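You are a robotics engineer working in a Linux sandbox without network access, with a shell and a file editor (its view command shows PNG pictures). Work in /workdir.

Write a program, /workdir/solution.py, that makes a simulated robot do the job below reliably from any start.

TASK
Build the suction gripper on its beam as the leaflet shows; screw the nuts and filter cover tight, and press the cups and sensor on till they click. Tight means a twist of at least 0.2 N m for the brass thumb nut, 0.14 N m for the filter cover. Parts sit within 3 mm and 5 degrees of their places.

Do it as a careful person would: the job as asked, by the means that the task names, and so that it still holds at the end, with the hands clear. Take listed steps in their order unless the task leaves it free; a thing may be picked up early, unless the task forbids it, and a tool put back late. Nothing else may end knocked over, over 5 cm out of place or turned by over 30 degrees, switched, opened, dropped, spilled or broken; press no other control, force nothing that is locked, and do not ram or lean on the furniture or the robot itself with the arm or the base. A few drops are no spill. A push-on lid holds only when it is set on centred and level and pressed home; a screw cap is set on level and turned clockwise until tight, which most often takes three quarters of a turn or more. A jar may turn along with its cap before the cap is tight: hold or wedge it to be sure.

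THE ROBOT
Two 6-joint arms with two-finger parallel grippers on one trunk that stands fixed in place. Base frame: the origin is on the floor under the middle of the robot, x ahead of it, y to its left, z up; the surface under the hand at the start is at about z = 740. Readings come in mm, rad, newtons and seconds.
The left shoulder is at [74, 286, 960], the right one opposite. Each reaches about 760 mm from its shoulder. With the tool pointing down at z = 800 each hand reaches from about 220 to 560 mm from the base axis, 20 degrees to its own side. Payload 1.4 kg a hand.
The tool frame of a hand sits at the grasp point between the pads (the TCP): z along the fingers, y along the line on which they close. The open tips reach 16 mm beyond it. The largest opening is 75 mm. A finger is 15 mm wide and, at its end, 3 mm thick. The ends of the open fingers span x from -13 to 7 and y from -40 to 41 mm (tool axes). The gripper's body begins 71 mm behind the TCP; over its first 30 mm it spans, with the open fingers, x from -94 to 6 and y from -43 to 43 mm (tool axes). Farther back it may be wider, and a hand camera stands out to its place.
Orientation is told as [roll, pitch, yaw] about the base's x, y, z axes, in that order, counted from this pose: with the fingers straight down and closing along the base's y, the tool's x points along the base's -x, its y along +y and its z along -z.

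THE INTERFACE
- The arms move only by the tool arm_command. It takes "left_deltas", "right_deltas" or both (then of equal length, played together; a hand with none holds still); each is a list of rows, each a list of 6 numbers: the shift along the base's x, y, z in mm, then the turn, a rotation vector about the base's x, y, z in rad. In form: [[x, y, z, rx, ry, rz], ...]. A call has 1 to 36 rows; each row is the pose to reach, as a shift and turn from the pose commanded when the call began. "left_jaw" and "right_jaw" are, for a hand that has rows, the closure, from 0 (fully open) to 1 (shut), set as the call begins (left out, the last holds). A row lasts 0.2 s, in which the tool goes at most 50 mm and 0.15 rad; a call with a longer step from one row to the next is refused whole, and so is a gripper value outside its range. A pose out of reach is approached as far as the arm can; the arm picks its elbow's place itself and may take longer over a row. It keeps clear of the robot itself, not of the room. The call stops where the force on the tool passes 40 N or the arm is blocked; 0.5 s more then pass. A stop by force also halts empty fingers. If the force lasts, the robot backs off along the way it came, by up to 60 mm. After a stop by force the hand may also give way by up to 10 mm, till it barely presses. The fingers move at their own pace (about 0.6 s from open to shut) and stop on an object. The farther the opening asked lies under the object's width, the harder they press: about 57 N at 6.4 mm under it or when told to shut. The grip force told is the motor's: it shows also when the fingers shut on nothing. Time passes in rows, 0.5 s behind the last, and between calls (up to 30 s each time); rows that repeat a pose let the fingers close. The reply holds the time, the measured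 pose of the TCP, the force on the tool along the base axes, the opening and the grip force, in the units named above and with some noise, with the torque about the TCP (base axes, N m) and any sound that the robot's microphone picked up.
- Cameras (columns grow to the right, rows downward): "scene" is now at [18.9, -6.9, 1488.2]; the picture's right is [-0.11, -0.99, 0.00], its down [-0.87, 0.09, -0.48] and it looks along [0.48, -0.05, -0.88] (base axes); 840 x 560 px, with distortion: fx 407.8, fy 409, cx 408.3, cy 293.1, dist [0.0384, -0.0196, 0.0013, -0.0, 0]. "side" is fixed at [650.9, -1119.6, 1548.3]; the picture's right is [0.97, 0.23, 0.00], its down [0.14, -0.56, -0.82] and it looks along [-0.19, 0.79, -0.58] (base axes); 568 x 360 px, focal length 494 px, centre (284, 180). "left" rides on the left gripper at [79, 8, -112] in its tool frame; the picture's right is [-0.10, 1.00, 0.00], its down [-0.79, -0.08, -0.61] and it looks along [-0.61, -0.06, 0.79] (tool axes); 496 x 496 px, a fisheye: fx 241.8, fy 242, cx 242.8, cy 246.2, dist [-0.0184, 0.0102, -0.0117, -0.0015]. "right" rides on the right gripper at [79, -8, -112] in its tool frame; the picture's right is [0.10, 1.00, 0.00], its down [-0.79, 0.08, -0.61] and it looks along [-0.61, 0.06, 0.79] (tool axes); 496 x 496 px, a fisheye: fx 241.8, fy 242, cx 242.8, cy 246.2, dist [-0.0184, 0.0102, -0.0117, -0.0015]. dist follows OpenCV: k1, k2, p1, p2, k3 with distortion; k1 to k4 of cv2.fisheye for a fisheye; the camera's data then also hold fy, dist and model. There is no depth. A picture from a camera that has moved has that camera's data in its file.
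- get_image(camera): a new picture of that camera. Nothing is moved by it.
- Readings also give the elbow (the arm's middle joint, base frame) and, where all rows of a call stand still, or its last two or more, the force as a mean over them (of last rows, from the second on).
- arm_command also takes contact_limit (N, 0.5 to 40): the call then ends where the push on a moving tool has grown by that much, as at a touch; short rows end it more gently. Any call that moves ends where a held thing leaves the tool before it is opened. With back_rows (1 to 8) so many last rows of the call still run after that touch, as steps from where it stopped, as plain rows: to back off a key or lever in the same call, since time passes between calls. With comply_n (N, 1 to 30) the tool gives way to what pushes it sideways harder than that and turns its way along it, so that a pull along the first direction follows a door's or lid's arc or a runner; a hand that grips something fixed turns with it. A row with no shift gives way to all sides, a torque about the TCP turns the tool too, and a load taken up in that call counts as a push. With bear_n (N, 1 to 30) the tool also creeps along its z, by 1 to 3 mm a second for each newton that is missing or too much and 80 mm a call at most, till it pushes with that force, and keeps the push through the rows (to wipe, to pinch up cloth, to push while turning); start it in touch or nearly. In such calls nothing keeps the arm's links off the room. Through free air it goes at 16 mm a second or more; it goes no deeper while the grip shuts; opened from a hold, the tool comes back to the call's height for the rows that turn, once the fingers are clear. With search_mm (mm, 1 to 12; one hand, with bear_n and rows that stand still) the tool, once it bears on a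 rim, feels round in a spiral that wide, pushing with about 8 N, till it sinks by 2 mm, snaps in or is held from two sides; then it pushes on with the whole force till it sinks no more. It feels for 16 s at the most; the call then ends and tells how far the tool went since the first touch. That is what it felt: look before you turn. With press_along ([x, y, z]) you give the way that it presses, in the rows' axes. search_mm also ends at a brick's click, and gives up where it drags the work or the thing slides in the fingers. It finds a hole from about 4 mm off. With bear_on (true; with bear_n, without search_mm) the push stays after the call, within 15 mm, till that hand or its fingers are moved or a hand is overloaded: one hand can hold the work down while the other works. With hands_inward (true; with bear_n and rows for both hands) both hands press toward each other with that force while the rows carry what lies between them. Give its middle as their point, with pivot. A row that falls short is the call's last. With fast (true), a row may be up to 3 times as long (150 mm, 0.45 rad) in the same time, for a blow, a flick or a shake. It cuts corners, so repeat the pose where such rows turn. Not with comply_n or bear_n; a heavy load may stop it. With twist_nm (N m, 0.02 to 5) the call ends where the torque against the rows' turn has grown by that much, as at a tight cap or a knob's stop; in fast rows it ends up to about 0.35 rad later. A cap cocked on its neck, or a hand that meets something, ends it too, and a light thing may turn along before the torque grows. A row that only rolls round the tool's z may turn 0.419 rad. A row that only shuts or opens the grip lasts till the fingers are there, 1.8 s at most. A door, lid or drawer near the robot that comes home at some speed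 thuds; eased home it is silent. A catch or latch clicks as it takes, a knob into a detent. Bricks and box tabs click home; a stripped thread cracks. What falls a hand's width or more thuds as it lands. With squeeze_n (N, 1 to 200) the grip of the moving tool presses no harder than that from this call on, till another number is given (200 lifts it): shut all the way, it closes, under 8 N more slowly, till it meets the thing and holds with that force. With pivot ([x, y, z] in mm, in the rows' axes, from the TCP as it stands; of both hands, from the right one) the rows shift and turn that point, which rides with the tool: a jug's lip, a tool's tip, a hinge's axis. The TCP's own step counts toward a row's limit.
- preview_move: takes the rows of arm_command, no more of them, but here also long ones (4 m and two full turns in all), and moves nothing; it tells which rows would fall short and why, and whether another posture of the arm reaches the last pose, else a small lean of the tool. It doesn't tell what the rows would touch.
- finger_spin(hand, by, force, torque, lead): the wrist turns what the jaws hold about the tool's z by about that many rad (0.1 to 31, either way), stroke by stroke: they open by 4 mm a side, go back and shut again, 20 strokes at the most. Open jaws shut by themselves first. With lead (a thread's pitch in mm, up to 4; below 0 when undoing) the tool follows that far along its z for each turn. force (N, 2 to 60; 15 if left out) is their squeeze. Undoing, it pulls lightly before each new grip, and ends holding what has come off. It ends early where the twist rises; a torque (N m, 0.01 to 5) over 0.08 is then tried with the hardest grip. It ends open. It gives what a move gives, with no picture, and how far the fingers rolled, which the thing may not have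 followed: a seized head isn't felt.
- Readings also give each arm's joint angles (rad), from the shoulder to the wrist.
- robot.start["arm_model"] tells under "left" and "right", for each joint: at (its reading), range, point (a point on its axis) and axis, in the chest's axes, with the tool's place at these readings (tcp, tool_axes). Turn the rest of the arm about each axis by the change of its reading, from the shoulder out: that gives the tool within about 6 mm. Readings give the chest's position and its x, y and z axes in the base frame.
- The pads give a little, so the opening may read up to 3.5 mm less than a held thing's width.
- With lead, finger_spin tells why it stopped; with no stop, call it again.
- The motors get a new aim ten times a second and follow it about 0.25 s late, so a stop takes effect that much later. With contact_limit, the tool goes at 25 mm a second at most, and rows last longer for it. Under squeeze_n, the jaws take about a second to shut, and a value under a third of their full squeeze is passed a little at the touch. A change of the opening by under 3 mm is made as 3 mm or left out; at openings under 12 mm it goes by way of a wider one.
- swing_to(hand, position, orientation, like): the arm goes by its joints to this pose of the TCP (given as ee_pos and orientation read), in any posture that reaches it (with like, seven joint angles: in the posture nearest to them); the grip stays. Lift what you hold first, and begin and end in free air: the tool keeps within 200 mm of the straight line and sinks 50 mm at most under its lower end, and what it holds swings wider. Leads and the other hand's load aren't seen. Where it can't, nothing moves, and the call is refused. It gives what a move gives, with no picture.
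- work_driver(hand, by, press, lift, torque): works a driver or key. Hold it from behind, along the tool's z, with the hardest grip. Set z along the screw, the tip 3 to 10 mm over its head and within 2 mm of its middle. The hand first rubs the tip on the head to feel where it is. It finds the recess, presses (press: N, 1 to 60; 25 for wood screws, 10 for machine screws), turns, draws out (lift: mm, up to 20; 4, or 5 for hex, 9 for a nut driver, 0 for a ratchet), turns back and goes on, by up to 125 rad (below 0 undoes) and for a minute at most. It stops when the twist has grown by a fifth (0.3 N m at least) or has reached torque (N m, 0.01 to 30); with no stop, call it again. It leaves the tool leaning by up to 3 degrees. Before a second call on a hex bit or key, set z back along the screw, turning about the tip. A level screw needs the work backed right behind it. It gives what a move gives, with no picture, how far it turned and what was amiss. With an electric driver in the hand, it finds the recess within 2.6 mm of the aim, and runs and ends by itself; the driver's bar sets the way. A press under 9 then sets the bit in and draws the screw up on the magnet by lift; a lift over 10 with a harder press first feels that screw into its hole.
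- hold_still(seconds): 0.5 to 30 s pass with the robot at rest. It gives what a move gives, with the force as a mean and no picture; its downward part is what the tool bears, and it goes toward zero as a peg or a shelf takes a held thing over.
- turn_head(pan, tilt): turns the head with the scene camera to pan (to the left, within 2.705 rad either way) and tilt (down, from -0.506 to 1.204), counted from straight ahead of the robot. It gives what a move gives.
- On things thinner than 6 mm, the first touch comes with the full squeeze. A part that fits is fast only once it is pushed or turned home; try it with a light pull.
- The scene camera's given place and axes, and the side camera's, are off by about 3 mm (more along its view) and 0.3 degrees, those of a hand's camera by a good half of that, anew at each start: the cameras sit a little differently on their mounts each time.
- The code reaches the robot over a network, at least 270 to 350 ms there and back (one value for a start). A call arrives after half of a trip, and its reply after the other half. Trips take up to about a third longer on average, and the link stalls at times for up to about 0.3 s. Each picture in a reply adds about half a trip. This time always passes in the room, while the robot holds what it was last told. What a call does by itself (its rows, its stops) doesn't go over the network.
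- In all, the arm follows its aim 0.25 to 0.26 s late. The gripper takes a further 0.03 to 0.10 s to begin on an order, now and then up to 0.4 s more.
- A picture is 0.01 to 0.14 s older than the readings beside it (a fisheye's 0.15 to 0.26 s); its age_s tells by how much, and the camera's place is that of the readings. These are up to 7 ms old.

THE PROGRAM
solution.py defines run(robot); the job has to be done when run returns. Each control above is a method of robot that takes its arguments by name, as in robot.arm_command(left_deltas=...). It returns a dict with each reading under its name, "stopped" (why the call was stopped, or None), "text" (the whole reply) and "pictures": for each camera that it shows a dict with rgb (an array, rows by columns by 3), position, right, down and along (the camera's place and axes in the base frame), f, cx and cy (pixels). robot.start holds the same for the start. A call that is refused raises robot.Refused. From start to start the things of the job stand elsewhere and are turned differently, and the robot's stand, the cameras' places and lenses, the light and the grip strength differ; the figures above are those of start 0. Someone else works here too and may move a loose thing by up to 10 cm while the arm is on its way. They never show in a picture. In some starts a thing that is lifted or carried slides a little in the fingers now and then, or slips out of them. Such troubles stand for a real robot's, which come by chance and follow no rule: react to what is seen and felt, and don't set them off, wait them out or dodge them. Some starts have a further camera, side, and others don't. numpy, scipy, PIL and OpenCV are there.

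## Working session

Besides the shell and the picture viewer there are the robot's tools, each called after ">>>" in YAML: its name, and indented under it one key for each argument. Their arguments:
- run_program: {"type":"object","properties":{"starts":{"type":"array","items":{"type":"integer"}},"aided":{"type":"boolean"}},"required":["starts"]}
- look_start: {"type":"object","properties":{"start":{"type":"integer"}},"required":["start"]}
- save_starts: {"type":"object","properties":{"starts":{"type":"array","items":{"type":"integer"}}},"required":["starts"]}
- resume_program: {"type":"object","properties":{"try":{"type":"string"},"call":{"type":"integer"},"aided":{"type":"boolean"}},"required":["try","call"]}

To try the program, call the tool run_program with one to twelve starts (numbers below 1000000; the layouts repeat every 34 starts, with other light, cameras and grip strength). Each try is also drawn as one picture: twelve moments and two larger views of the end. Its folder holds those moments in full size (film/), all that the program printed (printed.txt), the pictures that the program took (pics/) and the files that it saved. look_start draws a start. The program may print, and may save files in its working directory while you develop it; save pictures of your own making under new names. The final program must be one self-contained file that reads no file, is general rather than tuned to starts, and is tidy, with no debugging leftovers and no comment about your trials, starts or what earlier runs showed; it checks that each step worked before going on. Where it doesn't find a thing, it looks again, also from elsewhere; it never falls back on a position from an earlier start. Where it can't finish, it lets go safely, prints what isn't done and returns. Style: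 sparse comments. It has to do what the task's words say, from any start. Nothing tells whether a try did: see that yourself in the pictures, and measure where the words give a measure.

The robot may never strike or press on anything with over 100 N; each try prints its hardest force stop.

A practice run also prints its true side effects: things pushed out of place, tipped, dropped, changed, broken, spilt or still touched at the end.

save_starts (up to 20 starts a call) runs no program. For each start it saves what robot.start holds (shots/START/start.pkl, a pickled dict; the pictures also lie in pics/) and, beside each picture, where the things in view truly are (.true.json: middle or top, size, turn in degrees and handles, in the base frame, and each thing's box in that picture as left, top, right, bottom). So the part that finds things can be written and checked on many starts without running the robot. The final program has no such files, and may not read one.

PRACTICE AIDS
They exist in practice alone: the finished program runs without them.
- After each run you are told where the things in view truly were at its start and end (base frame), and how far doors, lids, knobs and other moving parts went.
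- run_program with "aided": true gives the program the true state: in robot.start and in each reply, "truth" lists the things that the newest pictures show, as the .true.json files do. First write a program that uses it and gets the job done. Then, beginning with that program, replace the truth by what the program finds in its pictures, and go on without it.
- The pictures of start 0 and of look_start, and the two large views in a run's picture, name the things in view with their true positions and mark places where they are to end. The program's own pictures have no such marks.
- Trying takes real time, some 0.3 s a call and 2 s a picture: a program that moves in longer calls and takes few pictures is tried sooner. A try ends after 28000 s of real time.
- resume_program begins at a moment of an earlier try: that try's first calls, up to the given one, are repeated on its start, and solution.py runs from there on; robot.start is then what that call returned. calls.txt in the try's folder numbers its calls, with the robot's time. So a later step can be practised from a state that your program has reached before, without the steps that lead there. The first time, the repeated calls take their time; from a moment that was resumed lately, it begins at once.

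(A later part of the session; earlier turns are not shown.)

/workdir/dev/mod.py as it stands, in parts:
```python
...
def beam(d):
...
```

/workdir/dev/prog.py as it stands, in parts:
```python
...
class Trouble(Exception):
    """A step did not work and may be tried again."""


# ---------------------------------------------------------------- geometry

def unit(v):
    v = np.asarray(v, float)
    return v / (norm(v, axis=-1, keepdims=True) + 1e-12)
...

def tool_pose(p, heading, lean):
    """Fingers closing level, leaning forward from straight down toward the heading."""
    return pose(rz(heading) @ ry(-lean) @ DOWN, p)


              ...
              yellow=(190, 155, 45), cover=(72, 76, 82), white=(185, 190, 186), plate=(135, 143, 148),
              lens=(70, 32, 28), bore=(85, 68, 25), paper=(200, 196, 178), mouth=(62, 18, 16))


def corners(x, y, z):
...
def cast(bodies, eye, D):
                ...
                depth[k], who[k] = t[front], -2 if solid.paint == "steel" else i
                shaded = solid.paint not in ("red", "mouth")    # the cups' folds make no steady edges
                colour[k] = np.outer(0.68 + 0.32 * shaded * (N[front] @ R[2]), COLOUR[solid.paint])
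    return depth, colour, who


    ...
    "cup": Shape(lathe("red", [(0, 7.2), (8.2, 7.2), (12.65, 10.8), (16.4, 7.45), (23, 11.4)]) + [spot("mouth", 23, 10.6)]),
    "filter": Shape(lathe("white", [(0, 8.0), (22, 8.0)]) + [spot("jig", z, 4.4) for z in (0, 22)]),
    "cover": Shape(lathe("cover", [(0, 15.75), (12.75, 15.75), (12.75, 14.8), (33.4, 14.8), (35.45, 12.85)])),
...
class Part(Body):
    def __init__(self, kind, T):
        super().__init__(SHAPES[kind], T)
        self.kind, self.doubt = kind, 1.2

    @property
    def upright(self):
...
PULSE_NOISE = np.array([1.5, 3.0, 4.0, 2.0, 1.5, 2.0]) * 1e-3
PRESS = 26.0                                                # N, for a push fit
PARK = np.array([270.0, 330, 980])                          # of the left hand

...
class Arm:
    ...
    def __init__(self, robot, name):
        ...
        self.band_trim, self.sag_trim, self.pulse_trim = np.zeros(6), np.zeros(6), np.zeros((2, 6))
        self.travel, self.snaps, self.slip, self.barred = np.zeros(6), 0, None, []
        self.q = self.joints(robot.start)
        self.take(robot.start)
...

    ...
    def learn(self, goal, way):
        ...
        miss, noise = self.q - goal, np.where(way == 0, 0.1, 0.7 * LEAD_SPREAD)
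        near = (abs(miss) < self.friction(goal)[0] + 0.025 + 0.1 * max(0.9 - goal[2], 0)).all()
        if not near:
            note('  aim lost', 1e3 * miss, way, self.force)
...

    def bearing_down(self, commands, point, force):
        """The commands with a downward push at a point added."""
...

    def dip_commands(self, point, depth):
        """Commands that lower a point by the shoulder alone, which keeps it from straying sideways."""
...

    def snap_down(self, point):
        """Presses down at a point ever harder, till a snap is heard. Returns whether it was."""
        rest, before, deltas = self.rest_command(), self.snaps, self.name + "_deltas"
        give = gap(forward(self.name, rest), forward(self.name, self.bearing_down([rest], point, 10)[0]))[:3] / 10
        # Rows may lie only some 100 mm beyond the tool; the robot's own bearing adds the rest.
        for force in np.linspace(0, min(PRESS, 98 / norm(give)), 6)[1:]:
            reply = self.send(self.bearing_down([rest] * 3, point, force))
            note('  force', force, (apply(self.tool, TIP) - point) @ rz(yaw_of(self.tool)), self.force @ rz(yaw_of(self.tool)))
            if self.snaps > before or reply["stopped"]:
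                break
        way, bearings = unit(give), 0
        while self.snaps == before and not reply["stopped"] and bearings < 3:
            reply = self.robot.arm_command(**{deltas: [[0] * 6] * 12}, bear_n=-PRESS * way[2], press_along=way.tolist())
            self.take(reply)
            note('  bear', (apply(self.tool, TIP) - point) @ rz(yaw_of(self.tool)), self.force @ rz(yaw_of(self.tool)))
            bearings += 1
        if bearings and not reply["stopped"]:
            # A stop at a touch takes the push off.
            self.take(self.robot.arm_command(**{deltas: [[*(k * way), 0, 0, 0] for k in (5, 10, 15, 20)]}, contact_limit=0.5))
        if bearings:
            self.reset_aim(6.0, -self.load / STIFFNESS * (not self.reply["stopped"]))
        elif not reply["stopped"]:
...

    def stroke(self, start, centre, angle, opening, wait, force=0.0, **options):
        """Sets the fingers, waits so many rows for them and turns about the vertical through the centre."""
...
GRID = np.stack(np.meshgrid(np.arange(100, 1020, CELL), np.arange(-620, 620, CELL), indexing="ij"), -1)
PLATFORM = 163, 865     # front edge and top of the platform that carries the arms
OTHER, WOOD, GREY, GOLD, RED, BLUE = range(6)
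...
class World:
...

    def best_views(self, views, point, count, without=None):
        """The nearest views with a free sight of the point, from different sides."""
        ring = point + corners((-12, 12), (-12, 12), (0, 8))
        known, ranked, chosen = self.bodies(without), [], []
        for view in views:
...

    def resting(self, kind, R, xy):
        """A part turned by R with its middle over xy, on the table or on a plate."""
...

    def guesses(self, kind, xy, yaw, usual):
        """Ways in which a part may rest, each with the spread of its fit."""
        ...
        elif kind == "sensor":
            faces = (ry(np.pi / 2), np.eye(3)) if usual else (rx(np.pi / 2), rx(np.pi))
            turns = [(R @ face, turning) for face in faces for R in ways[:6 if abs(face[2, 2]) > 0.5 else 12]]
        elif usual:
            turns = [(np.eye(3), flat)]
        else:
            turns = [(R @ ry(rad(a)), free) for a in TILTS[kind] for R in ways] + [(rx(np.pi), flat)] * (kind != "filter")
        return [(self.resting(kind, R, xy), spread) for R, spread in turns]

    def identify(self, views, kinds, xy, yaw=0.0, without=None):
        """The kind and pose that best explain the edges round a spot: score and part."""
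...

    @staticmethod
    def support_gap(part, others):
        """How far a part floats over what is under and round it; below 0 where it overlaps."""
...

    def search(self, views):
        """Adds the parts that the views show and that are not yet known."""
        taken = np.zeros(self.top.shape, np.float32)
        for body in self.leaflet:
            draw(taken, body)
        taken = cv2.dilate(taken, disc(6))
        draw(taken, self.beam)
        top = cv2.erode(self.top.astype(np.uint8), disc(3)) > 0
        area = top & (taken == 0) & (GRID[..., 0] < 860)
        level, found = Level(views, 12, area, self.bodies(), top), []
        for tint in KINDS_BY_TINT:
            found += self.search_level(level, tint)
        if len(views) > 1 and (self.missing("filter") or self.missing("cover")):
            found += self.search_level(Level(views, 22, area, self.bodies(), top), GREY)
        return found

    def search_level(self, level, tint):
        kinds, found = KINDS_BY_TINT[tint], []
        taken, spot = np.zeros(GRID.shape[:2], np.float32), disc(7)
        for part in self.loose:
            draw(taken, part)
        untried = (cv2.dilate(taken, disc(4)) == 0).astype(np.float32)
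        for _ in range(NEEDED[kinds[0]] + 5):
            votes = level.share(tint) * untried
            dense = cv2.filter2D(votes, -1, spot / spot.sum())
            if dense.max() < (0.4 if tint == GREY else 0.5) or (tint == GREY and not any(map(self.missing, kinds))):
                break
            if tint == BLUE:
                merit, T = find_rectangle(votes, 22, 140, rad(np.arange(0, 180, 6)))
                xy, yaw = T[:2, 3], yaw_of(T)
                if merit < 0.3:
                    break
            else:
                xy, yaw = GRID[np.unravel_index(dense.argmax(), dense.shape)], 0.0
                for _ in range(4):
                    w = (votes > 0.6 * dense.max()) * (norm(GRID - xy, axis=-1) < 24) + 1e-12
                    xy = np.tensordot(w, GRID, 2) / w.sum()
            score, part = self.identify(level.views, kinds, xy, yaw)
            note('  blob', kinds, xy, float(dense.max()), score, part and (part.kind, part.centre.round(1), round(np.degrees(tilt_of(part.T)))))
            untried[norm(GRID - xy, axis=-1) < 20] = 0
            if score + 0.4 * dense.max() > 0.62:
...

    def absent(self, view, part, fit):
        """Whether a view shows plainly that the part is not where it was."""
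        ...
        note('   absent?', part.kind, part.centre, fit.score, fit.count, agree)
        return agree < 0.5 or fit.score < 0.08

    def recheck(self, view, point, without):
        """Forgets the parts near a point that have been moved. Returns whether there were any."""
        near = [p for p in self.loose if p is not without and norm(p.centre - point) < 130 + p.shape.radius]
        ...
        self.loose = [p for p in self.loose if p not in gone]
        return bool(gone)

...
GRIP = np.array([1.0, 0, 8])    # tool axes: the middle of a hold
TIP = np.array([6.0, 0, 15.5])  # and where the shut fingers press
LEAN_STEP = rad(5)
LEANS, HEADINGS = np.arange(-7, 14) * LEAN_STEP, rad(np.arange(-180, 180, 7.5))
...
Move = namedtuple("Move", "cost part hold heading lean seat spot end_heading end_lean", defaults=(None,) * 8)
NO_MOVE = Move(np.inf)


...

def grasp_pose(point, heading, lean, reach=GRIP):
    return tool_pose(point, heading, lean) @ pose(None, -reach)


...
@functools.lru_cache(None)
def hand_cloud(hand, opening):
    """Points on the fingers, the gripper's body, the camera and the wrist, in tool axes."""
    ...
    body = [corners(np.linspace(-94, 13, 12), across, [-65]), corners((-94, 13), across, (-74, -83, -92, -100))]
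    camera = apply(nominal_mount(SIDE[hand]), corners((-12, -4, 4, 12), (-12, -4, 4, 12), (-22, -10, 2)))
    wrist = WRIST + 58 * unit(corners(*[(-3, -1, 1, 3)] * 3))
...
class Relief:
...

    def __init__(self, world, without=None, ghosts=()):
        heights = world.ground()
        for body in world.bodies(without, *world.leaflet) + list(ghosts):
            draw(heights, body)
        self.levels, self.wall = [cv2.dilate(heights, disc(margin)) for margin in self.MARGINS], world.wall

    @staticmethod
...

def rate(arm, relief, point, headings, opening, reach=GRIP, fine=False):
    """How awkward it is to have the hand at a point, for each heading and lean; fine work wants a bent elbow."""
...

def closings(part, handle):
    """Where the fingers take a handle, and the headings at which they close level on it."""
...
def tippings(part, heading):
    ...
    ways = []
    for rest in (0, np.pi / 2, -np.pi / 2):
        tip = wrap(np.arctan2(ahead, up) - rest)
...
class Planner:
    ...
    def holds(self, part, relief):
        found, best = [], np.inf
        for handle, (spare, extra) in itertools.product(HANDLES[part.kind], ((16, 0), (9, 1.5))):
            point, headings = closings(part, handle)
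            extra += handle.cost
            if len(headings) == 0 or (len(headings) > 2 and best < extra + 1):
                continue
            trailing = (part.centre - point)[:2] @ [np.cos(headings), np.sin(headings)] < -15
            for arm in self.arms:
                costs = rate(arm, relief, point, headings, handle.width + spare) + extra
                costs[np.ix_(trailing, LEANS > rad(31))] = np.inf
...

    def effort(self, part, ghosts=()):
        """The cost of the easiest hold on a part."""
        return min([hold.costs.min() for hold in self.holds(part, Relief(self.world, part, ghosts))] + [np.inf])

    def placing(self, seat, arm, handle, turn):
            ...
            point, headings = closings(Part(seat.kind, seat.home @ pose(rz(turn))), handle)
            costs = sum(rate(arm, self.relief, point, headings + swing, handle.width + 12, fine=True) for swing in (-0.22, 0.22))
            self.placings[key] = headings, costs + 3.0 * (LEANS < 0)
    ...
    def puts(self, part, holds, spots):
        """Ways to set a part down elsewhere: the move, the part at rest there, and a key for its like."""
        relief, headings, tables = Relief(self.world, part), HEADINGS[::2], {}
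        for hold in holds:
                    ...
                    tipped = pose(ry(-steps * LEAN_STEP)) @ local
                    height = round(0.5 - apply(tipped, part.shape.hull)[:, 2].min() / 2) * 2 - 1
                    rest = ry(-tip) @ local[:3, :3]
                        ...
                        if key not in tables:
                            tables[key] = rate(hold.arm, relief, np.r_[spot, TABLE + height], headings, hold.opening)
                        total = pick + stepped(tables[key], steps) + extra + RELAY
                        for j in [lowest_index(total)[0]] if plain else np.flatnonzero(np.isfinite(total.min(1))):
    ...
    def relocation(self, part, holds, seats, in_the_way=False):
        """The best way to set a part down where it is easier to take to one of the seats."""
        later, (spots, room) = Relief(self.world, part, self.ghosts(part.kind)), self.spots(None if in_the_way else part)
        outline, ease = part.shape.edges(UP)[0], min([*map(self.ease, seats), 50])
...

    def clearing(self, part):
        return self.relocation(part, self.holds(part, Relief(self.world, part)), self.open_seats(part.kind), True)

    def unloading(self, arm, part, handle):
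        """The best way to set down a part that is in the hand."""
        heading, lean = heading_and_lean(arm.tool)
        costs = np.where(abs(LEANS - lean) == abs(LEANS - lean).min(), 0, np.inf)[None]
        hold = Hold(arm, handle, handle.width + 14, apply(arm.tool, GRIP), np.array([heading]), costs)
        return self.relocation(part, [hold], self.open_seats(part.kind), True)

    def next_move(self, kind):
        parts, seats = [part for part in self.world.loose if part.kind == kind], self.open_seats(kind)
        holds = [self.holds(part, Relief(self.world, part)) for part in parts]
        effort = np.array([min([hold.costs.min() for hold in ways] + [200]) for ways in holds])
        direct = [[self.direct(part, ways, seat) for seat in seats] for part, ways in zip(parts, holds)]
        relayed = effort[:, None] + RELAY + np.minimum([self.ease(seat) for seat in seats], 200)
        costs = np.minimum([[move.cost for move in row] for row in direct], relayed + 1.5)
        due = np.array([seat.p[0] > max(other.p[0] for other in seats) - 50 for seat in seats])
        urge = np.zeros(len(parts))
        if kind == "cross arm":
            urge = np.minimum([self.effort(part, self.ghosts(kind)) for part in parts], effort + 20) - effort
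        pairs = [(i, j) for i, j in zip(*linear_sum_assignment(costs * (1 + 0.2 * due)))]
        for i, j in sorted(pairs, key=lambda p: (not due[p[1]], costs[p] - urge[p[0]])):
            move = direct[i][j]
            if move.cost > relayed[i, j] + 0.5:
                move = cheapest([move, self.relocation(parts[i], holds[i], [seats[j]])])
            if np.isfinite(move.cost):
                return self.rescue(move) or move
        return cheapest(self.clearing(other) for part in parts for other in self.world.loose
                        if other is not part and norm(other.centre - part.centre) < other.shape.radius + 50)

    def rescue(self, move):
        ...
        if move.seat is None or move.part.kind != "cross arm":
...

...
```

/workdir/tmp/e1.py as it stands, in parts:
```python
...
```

```bash
cd /workdir/tmp; cat > e3.py <<'EOF'
from e1 import *
# vision
sub(V,'''              lens=(70, 32, 28), bore=(85, 68, 25), paper=(200, 196, 178), mouth=(62, 18, 16))
''','''              lens=(70, 32, 28), bore=(85, 68, 25), paper=(200, 196, 178), mouth=(62, 18, 16))
EVEN = dict(red=0.68, mouth=0.68, white=0.75, yellow=0.75)      # paints whose shading makes no steady edges
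''')
sub(V,'''                shaded = solid.paint not in ("red", "mouth")    # the cups' folds make no steady edges
                colour[k] = np.outer(0.68 + 0.32 * shaded * (N[front] @ R[2]), COLOUR[solid.paint])
''','''                colour[k] = np.outer(EVEN.get(solid.paint, 0.68 + 0.32 * (N[front] @ R[2])), COLOUR[solid.paint])
''')
# models
sub(M,'spot("jig", z, 4.4)','spot("jig", z, 3.85)')
sub(M,'''        self.kind, self.doubt = kind, 1.2

''','''        self.kind, self.doubt, self.inspected = kind, 1.2, False

    @property
    def flipped(self):
        return Part(self.kind, self.T @ twist(np.r_[0, 0, 0, np.pi, 0, 0], self.shape.centre))

''')
# geom
sub(G,'''    """A step did not work and may be tried again."""

''','''    """A step did not work and may be tried again."""


class Moved(Trouble):
    """A thing is not where it was thought to be."""

''')
sub(G,'''def tool_pose(p, heading, lean):
    """Fingers closing level, leaning forward from straight down toward the heading."""
    return pose(rz(heading) @ ry(-lean) @ DOWN, p)
''','''def tool_pose(p, heading, lean, roll=0.0):
    """Fingers leaning forward from straight down toward the heading; they close level unless rolled."""
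    return pose(rz(heading) @ ry(-lean) @ DOWN @ rz(roll), p)
''')
# arm
sub(A,'PRESS = 26.0                                                # N, for a push fit\n','PRESSES = (17, 21, 25, 29)                                  # N, for a push fit\n')
sub(A,'''        self.travel, self.snaps, self.slip, self.barred = np.zeros(6), 0, None, []
''','''        self.travel, self.snaps, self.slip, self.barred, self.failures = np.zeros(6), 0, None, [], []
''')
sub(A,'''        near = (abs(miss) < self.friction(goal)[0] + 0.025 + 0.1 * max(0.9 - goal[2], 0)).all()
''','''        near = (abs(miss) < self.friction(goal)[0] + 0.025 + 0.015 * np.eye(6)[5] + 0.1 * max(0.9 - goal[2], 0)).all()
''')
between(A,'    def bearing_down(','    def dip_commands(','''    def bearing_down(self, commands, point, force, ahead=0.0):
        """The commands with a push added at a point that rides with the tool: downward, and a share of it ahead."""
        local, push = apply(inv(self.tool), point), 1e-3 * force * (ahead * rz(yaw_of(self.tool))[:, 0] - UP)
        return [q + push @ jacobian(self.name, q, apply(forward(self.name, q), local))[:3] / STIFFNESS for q in commands]

''')
between(A,'    def snap_down(','    def stroke(','''    def snap_down(self, point):
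        """Presses down at a point ever harder, till a snap is heard. Returns whether it was."""
        rest, before, local = self.rest_command(), self.snaps, apply(inv(self.tool), point)
        for force in PRESSES:
            # Each press rises and falls within one call, since a call must not end far from its aim.
            shares = (0.25, 0.5, 0.75, 1, 1, 1, 1, 1, 0.65, 0.3, 0.1, 0.1)
            reply = self.send([self.bearing_down([rest], point, share * force, 0.15)[0] for share in shares], resumes=0)
            note('  force', force, (apply(self.tool, local) - point) @ rz(yaw_of(self.tool)), self.force @ rz(yaw_of(self.tool)))
            if self.snaps > before or reply["stopped"] or norm(apply(self.tool, local) - point) > 12:
                break
        self.unsettle(0.08)
        return self.snaps > before

    def drag(self, point, shift, force):
        """Sets a point down and draws it along under a light push."""
        start = raised(self.tool, -5)
        path = [shifted(start, shift * t) for t in np.linspace(0, 1, int(norm(shift) / 5) + 2)]
        commands = self.bearing_down(self.commands_for(path)[0], point, force)
        self.send(self.dip_commands(point, 8) + commands[:1] * 2 + commands + commands[-1:] * 2)

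''')
# world
between(W,'    def resting(self','    def guesses(','''    def resting(self, kind, R, xy, floor=0):
        """A part turned by R with its middle over xy: on the table or a plate, or on a higher floor."""
        shape = SHAPES[kind]
        on_plate = any(p.shape.distance(apply(inv(p.T), [[*xy, TABLE + 4]]))[0] < 0 for p in self.plates)
        z = TABLE + (floor or PLATE_TOP * on_plate) - (shape.hull @ R[2]).min()
        return Part(kind, pose(R, (*(xy - R[:2] @ shape.centre), z)))

''')
sub(W,'def guesses(self, kind, xy, yaw, usual):','def guesses(self, kind, xy, yaw, usual, floor):')
sub(W,'''            faces = (ry(np.pi / 2), np.eye(3)) if usual else (rx(np.pi / 2), rx(np.pi))
''','''            faces = (ry(np.pi / 2), np.eye(3), rx(np.pi)) if usual else (rx(np.pi / 2),)
''')
sub(W,'''            turns = [(np.eye(3), flat)]
        else:
            turns = [(R @ ry(rad(a)), free) for a in TILTS[kind] for R in ways] + [(rx(np.pi), flat)] * (kind != "filter")
        return [(self.resting(kind, R, xy), spread) for R, spread in turns]
''','''            turns = [(np.eye(3), flat)] + [(rx(np.pi), flat)] * (kind in ("nut", "cup"))
        else:
            turns = [(R @ ry(rad(a)), free) for a in TILTS[kind] for R in ways] + [(rx(np.pi), flat)] * (kind == "cover")
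        return [(self.resting(kind, R, xy, floor), spread) for R, spread in turns]
''')
between(W,'    def identify(','    @staticmethod\n    def support_gap','''    def identify(self, views, kinds, xy, yaw, floor):
        """The kind and pose that best explain the edges round a spot: score and part."""
        views = self.best_views(views, np.r_[xy, TABLE + floor + 12], 3)
        others = [b for b in self.bodies() if norm(b.centre[:2] - xy) < b.shape.radius + 150]
        best = (0.0, None)
        for usual in (True, False):
            for kind in kinds if best[0] < 0.7 else ():
                tried = [(locate(views[:1], part, others, spread, (6, 4, 3, 2)), part, spread)
                         for part, spread in self.guesses(kind, xy, yaw, usual, floor)]
                for _, part, spread in sorted(tried, key=lambda t: -t[0])[:6]:
                    locate(views[::-1], part, others, spread, (4, 3, 2))
                    score = locate(views, part, others, np.minimum(spread, [1, 1, 1, 0.05, 0.05, 0.05]), (3, 2))
                    score -= 0.1 * (not usual or part.T[2, 2] < -0.9) + 0.06 * max(abs(self.support_gap(part, others)) - 1.5, 0)
                    best = max(best, (score, part), key=lambda b: b[0])
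        return best

''')
sub(W,'''    def best_views(self, views, point, count, without=None):''','''    def best_views(self, views, point, count):''')
sub(W,'''self.bodies(without), [], []''','''self.bodies(), [], []''')
between(W,'    def search(self, views):','    def absent(','''    def search(self, views):
        """Adds the parts that the views show and that are not yet known, on the table and on the work."""
        taken, work = np.zeros((2, *self.top.shape), np.float32)
        for body in self.leaflet:
            draw(taken, body)
        for body in [self.beam] + [seat for seat in self.fitted if seat.kind == "cross arm"]:
            draw(work, body)
        top = cv2.erode(self.top.astype(np.uint8), disc(3)) > 0
        area = top & (cv2.dilate(taken, disc(6)) == 0) & (abs(work - TABLE - BEAM_TOP) > 1) & (GRID[..., 0] < 860)
        found = self.search_level(Level(views, 12, area, self.bodies(), top), KINDS_BY_TINT)
        if self.missing("filter") or self.missing("cover"):
            found += self.search_level(Level(views, 22, area, self.bodies(), top), [GREY])
        for floor in (BEAM_TOP, BEAM_TOP - BAR_FOOT + BAR_TOP) if self.fitted else ():
            area = cv2.dilate((abs(work - TABLE - floor) < 1).astype(np.uint8), disc(8)) > 0
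            tints = [tint for tint in (GOLD, RED) if any(map(self.missing, KINDS_BY_TINT[tint]))]
            found += self.search_level(Level(views, floor + 9, area, self.bodies(), top), tints, floor) if tints else []
        return found

    def search_level(self, level, tints, floor=0):
        taken, spot, found = np.zeros(GRID.shape[:2], np.float32), disc(7), []
        for part in self.loose:
            draw(taken, part)
        for tint in tints:
            kinds, untried = KINDS_BY_TINT[tint], (cv2.dilate(taken, disc(4)) == 0).astype(np.float32)
            for _ in range(NEEDED[kinds[0]] + 5):
                votes = level.share(tint) * untried
                dense = cv2.filter2D(votes, -1, spot / spot.sum())
                if dense.max() < (0.4 if tint == GREY else 0.5) or (tint == GREY and not any(map(self.missing, kinds))):
                    break
                if tint == BLUE:
                    merit, T = find_rectangle(votes, 22, 140, rad(np.arange(0, 180, 6)))
                    xy, yaw = T[:2, 3], yaw_of(T)
                    if merit < 0.3:
                        break
                else:
                    xy, yaw = GRID[np.unravel_index(dense.argmax(), dense.shape)], 0.0
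                    for _ in range(4):
                        w = (votes > 0.6 * dense.max()) * (norm(GRID - xy, axis=-1) < 24) + 1e-12
                        xy = np.tensordot(w, GRID, 2) / w.sum()
                score, part = self.identify(level.views, kinds, xy, yaw, floor)
                note('  blob', kinds, floor, xy, float(dense.max()), score, part and (part.kind, part.centre.round(1), round(np.degrees(tilt_of(part.T)))))
                untried[norm(GRID - xy, axis=-1) < 20] = 0
                if part and score + 0.4 * dense.max() > (0.62 if self.missing(part.kind) and not floor else 0.75):
                    self.loose.append(part)
                    found.append(part)
                    level.explain([part])
        return found

''')
sub(W,'return agree < 0.5 or fit.score < 0.08','return agree < (0.7 if fit.score < 0.08 else 0.5)')
sub(W,'''        """Forgets the parts near a point that have been moved. Returns whether there were any."""''','''        """Forgets the parts near a point that have been moved, and returns them."""''')
sub(W,'return bool(gone)','return gone')
EOF
python3 e3.py; cat w1.py | head -50
```

```text
import sys;sys.path.insert(0,'/workdir/dev')
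from data import *
ims=[]
for s in eval(sys.argv[1]):
    run=f'033_start{s}';V,beam=good(run);w=World(beam);t=time.time();w.map_table(V);t1=time.time()
    print(s,'leaflet',[(b.p-beam.p,np.degrees(yaw_of(b.T))) for b in w.leaflet],'plates',[(b.p[:2]-beam.p[:2],round(np.degrees(yaw_of(b.T)))) for b in w.plates],GRID[w.top].min(0)-beam.p[:2],GRID[w.top].max(0)-beam.p[:2])
    w.search(V);print('time',t1-t,time.time()-t1,{k:w.missing(k) for k in NEEDED})
    T=truth_of(run);E=[]
    for p in w.loose:
        t=min(T,key=lambda t:norm(t['centre'][:2]-p.centre[:2]));e=p.centre-t['centre']
        if norm(e)<25:
            E.append(e)
            if abs(np.degrees(tilt_of(p.T))-t['tilt'])>3: print('TILT',p.kind,t['tilt'],np.degrees(tilt_of(p.T)))
    print('err',np.mean(E,0),np.abs(E-np.mean(E,0)).max(0),len(E))
    pickle.dump(w,open(f'/workdir/tmp/world{s}.pkl','wb'))
```

```bash
cd /workdir/tmp; cat > e4.py <<'EOF'
from e1 import *
sub(W,'''        for body in [self.beam] + [seat for seat in self.fitted if seat.kind == "cross arm"]:
            draw(work, body)
        top = cv2.erode(self.top.astype(np.uint8), disc(3)) > 0
        area = top & (cv2.dilate(taken, disc(6)) == 0) & (abs(work - TABLE - BEAM_TOP) > 1) & (GRID[..., 0] < 860)
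''','''        draw(work, self.beam)
        top = cv2.erode(self.top.astype(np.uint8), disc(3)) > 0
        area = top & (cv2.dilate(taken, disc(6)) == 0) & (work == 0) & (GRID[..., 0] < 860)
        for body in self.bars:
            draw(work, body)
''')
sub(W,'''    @property
    def marks(self):''','''    @property
    def bars(self):
        return [seat for seat in self.fitted if seat.kind == "cross arm"]

    @property
    def marks(self):''')
sub(W,'if self.fitted else ():','if self.bars else ():')
sub(W,'PLATFORM = 163, 865 ','PLATFORM = 168, 865 ')

sub(P,'''TIP = np.array([6.0, 0, 15.5])  # and where the shut fingers press
''','''TIP = np.array([6.0, 0, 15.5])  # where the shut fingers press
NAIL = np.array([2.0, 0, 16])   # and the middle of their end
''')
sub(P,'''NO_MOVE = Move(np.inf)
''','''Drag = namedtuple("Drag", "cost part arm point heading lean roll shift")
NO_MOVE = Move(np.inf)
''')
sub(P,'''def grasp_pose(point, heading, lean, reach=GRIP):
    return tool_pose(point, heading, lean) @ pose(None, -reach)
''','''def grasp_pose(point, heading, lean, reach=GRIP, roll=0.0):
    return tool_pose(point, heading, lean, roll) @ pose(None, -reach)
''')
between(P,'def hand_cloud(','    camera = apply(','''def hand_cloud(hand, opening, closed=None):
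    """Points on the fingers, open and closed, on the gripper's body, the camera and the wrist, in tool axes."""
    z = np.arange(16, -72, -3.0)
    back, front, thick = (np.interp(-z, -FINGER[:, 0], FINGER[:, k]) for k in (1, 2, 3))
    faces = [0 * z + opening / 2, thick + opening / 2] + ([0 * z + closed / 2] if closed else [])
    fingers = [np.c_[x, s * y, z] for s in (-1, 1) for x in (back, front) for y in faces]
    tips = corners((-0.5, 2, 4.5), (-opening / 2 - 1, opening / 2 + 1), [16])
    across = np.linspace(-44, 44, 15)
    body = [corners(np.linspace(-94, 13, 16), across, [-69]), corners((-94, 13), across, (-76, -84, -92, -100)),
            corners(np.linspace(-82, 1, 8), (-44, 44), (-84, -100))]
''')
sub(P,'''    def __init__(self, world, without=None, ghosts=()):
        heights = world.ground()
        for body in world.bodies(without, *world.leaflet) + list(ghosts):
            draw(heights, body)
        self.levels, self.wall = [cv2.dilate(heights, disc(margin)) for margin in self.MARGINS], world.wall
''','''    def __init__(self, world, without=(), ghosts=()):
        heights, bodies = world.ground(), world.bodies(*without, *world.leaflet) + list(ghosts)
        for body in bodies:
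            draw(heights, body)
        self.levels, self.wall = [cv2.dilate(heights, disc(margin)) for margin in self.MARGINS], world.wall
        self.roofs = [body for body in bodies if isinstance(body, Seat) and body.kind == "cross arm"]

    def overhang(self, part):
        """The cost of lifting a part from beside or under the cross arms."""
        X = apply(part.T, part.shape.edges(UP)[0])
        X = X[X[:, 2] < TABLE + BEAM_TOP + 5]
        X[:, 2] = TABLE + BEAM_TOP + 5
        room = min([roof.shape.distance(apply(inv(roof.T), X)).min(initial=99) for roof in self.roofs] + [99])
        return np.inf if room < 1 and part.centre[2] < TABLE + BEAM_TOP else 0.1 * max(8 - room, 0)**2
''')
between(P,'def rate(','def closings(','''def rate(arm, relief, point, headings, gaps, reach=GRIP, fine=False, roll=0.0):
    """How awkward it is to have the hand at a point, for each heading and lean; fine work wants a well bent elbow."""
    T = np.tile(np.eye(4), (len(headings), len(LEANS), 1, 1))
    leaning = np.array([tool_pose(0, 0, lean, roll)[:3, :3] for lean in LEANS])
    T[..., :3, :3] = np.array([rz(h) for h in headings])[:, None] @ leaning
    T[..., :3, 3] = point - T[..., :3, :3] @ reach
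    slack = np.minimum(arm.slack(T), arm.slack(raised(T, 30)) + 0.06)
    room = np.zeros(slack.shape)
    room[slack > 0.12] = relief.clearance(T[slack > 0.12], hand_cloud(arm.name, *map(round, gaps)))
    turn = wrap(headings - bearing(point - shoulder(arm.name)))[:, None]
    costs = lean_cost(LEANS) + (turn / rad(75))**2 + 20 * np.maximum(0.45 - slack, 0)**2 + 0.14 * np.maximum(7.5 - room, 0)**2
    costs = costs + 12 * np.maximum((1.1 if fine else 0.95) - inverse(arm.name, T)[..., 2], 0)**2
    for spot, heading, lean in arm.failures:
        if norm(spot[:2] - point[:2]) < 25:
            costs = costs + 4 * np.exp(-(wrap(headings - heading)[:, None] / rad(35))**2 - ((LEANS - lean) / rad(20))**2)
    return np.where(room > 1.5, costs, np.inf)


''')
sub(P,'for rest in (0, np.pi / 2, -np.pi / 2):','for rest in (0, np.pi / 2, -np.pi / 2, np.pi):')
sub(P,'''        found, best = [], np.inf
        for handle, (spare, extra) in itertools.product(HANDLES[part.kind], ((16, 0), (9, 1.5))):
            point, headings = closings(part, handle)
            extra += handle.cost
            if len(headings) == 0 or (len(headings) > 2 and best < extra + 1):
''','''        found, best, overhang = [], np.inf, relief.overhang(part)
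        for handle, (spare, extra) in itertools.product(HANDLES[part.kind], ((16, 0), (9, 1.5))):
            point, headings = closings(part, handle)
            extra += handle.cost + overhang
            if len(headings) == 0 or extra == np.inf or (len(headings) > 2 and best < extra + 1):
''')
sub(P,'headings, handle.width + spare) + extra','headings, (handle.width + spare, handle.width - 2)) + extra')
sub(P,'''    def effort(self, part, ghosts=()):
        """The cost of the easiest hold on a part."""
        return min([hold.costs.min() for hold in self.holds(part, Relief(self.world, part, ghosts))] + [np.inf])
''','''    def effort(self, part, relief):
        """The cost of the easiest hold on a part."""
        return min([hold.costs.min() for hold in self.holds(part, relief)] + [np.inf])
''')
sub(P,'headings + swing, handle.width + 12, fine=True)','headings + swing, [handle.width + 12], fine=True)')
sub(P,'relief, headings, tables = Relief(self.world, part), HEADINGS[::2], {}','relief, headings, tables = Relief(self.world, [part]), HEADINGS[::2], {}')
sub(P,'height = round(0.5 - apply(tipped, part.shape.hull)[:, 2].min() / 2) * 2 - 1','height = max(round(0.5 - apply(tipped, part.shape.hull)[:, 2].min() / 2) * 2 - 1, 13)')
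sub(P,'headings, hold.opening)\n','headings, [hold.opening])\n')
sub(P,'Relief(self.world, part, self.ghosts(part.kind)), self.spots','Relief(self.world, [part], self.ghosts(part.kind)), self.spots')
between(P,'    def clearing(','    def unloading(','''    def clearing(self, part):
        """The best way to get a part away from where it is."""
        move = self.relocation(part, self.holds(part, Relief(self.world, [part])), self.open_seats(part.kind), True)
        return move if move.cost < 17 else cheapest([move, self.dragging(part)])

    def dragging(self, part):
        """The best way to slide a part, under the shut fingertips, to where it is easier to take."""
        relief, later = Relief(self.world, [part]), Relief(self.world, [part], self.ghosts(part.kind))
        outline, tops = apply(part.T, part.shape.edges(UP)[0]), np.zeros(GRID.shape[:2], np.float32)
        draw(tops, part)
        points = [part.centre + part.T[:3, 1] * y for y in ((0, -32, 32) if part.kind == "cross arm" else [0])]
        points = [np.r_[point[:2], tops[cells(point)] + 5] for point in points]
        starts = [(rate(arm, Relief(self.world), point, HEADINGS, [0], NAIL, roll=roll) + abs(roll), arm, point, roll)
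                  for arm in self.arms for point in points for roll in (0, -np.pi / 2, np.pi / 2)]
        starts = [start for start in sorted(starts, key=lambda start: start[0].min())[:4] if np.isfinite(start[0].min())]
        blocks = [body for body in self.world.around(part) if body not in self.world.fitted]
        low = outline[outline[:, 2] > outline[:, 2].min() + 6][::3]

        def room(shift):
            return min([body.shape.distance(apply(inv(body.T), low + shift)).min() for body in blocks] + [30])

        def hardship(shift):
            there = Part(part.kind, shifted(part.T, shift))
            far = min(norm((there.centre - shoulder(hand))[:2]) for hand in SIDE)
            near_beam = max(130 - self.world.beam.shape.distance(apply(inv(self.world.beam.T), there.centre[None]))[0], 0)
            return min(self.effort(there, later), 14) + 0.02 * near_beam + 0.03 * max(far - 600, 0) + 0.1 * (30 - room(shift))

        best, here, least = NO_MOVE, hardship(0 * UP), min(room(0 * UP), 6) - 1
        for way in np.array([rz(angle)[:, 0] for angle in HEADINGS[::3]]) if starts else ():
            tables = [start[0] for start in starts]
            for length in range(15, 121, 15):
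                if room(way * length) < least or not self.world.top[cells(outline + way * (length + 25))].all():
                    break
                tables = [np.maximum(table, rate(arm, relief, point + way * length, HEADINGS, [0], NAIL, roll=roll))
                          if np.isfinite(table.min()) else table for table, (_, arm, point, roll) in zip(tables, starts)]
                n, i, k = lowest_index(np.array(tables))
                cost = tables[n][i, k] + 2 * RELAY + 0.01 * length
                if cost >= best.cost:
                    break
                there = hardship(way * length) if length % 30 == 0 else np.inf
                if there < here - 0.5:
                    _, arm, point, roll = starts[n]
                    best = cheapest([best, Drag(cost + there, part, arm, point, HEADINGS[i], LEANS[k], roll, way * length)])
        return best

''')
between(P,'    def next_move(','    def stance(','''    def next_move(self, kind):
        parts, seats = [part for part in self.world.loose if part.kind == kind], self.open_seats(kind)
        holds = [self.holds(part, Relief(self.world, [part])) for part in parts]
        effort = np.array([min([hold.costs.min() for hold in ways] + [200]) for ways in holds])
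        direct = [[self.direct(part, ways, seat) for seat in seats] for part, ways in zip(parts, holds)]
        relayed = effort[:, None] + RELAY + np.minimum([self.ease(seat) for seat in seats], 200)
        costs = np.minimum([[move.cost for move in row] for row in direct], relayed + 1.5)
        due = np.array([seat.p[0] > max(other.p[0] for other in seats) - 50 for seat in seats])
        later = [self.effort(part, Relief(self.world, [part], self.ghosts(kind))) for part in parts]
        urge = np.minimum(later, effort + 20) - effort
        pairs = [(i, j) for i, j in zip(*linear_sum_assignment(costs * (1 + 0.2 * due)))]
        for i, j in sorted(pairs, key=lambda p: (not due[p[1]], costs[p] - urge[p[0]])):
            move = direct[i][j]
            if move.cost > relayed[i, j] + 0.5:
                move = cheapest([move, self.relocation(parts[i], holds[i], [seats[j]])])
            if effort[i] > 9 and np.isfinite(move.cost):
                move = cheapest([move, self.dragging(parts[i])])
            if np.isfinite(move.cost):
                return self.rescue(move) or move
        neighbours = {other for part in parts for other in self.world.loose
                      if other is not part and norm(other.centre - part.centre) < other.shape.radius + 50}
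        return cheapest([*map(self.dragging, parts), *map(self.clearing, neighbours)])

    def rescue(self, move):
        """A move for a part that this one, or what goes on it, would shut in."""
        if isinstance(move, Drag) or move.seat is None or move.part.kind not in ("cross arm", "cup"):
            return None
        bars = self.world.bars + [move.seat]
        for part in sorted(self.world.loose, key=lambda part: part.p[0]):
            if part is not move.part and part.centre[0] > self.world.beam.p[0] - 150:
                ghosts = self.ghosts(part.kind, bars) if move.part.kind == "cross arm" else [move.seat]
                now, later = (self.effort(part, Relief(self.world, self.world.loose, more)) for more in ((), ghosts))
                if later > (4 if move.part.kind == "cross arm" else 8) and (later > now + 1.5 or now == np.inf):
                    clearing = self.clearing(part)
                    if clearing.cost < 40:
                        return clearing
        return None

''')
sub(P,'''        relief = Relief(self.world, seat)
        tables = [rate(arm, relief, point, HEADINGS, 0, TIP, True)''','''        relief = Relief(self.world, [seat])
        tables = [rate(arm, relief, point, HEADINGS, [0], TIP, True)''')
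sub(P,'relief, point, best = Relief(self.world, seat),','relief, point, best = Relief(self.world, [seat]),')
sub(P,'rate(arm, relief, point, HEADINGS, opening) + 3.0','rate(arm, relief, point, HEADINGS, [opening]) + 3.0')
EOF
python3 e4.py; grep -n "Relief(" ../src/*.py
```

```text
../src/50_plan.py:159:        self.world, self.arms, self.relief, self.placings = world, arms, Relief(world), {}
../src/50_plan.py:246:        relief, headings, tables = Relief(self.world, [part]), HEADINGS[::2], {}
../src/50_plan.py:274:        later, (spots, room) = Relief(self.world, [part], self.ghosts(part.kind)), self.spots(None if in_the_way else part)
../src/50_plan.py:295:        move = self.relocation(part, self.holds(part, Relief(self.world, [part])), self.open_seats(part.kind), True)
../src/50_plan.py:300:        relief, later = Relief(self.world, [part]), Relief(self.world, [part], self.ghosts(part.kind))
../src/50_plan.py:305:        starts = [(rate(arm, Relief(self.world), point, HEADINGS, [0], NAIL, roll=roll) + abs(roll), arm, point, roll)
../src/50_plan.py:347:        holds = [self.holds(part, Relief(self.world, [part])) for part in parts]
../src/50_plan.py:353:        later = [self.effort(part, Relief(self.world, [part], self.ghosts(kind))) for part in parts]
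../src/50_plan.py:376:                now, later = (self.effort(part, Relief(self.world, self.world.loose, more)) for more in ((), ghosts))
../src/50_plan.py:385:        relief = Relief(self.world, [seat])
../src/50_plan.py:394:        relief, point, best = Relief(self.world, [seat]), apply(seat.home, HANDLES[seat.kind][0].point), (np.inf,)
../src/60_job.py:62:        start, centre, relief = arm.tool, shoulder(arm.name), Relief(self.world)
../src/60_job.py:161:        relief, views = Relief(self.world), []
../src/60_job.py:301:            if norm(part.centre - before) > 4 and Relief(self.world, part).clearance(grasp()[None], cloud)[0] < 1.5:
```

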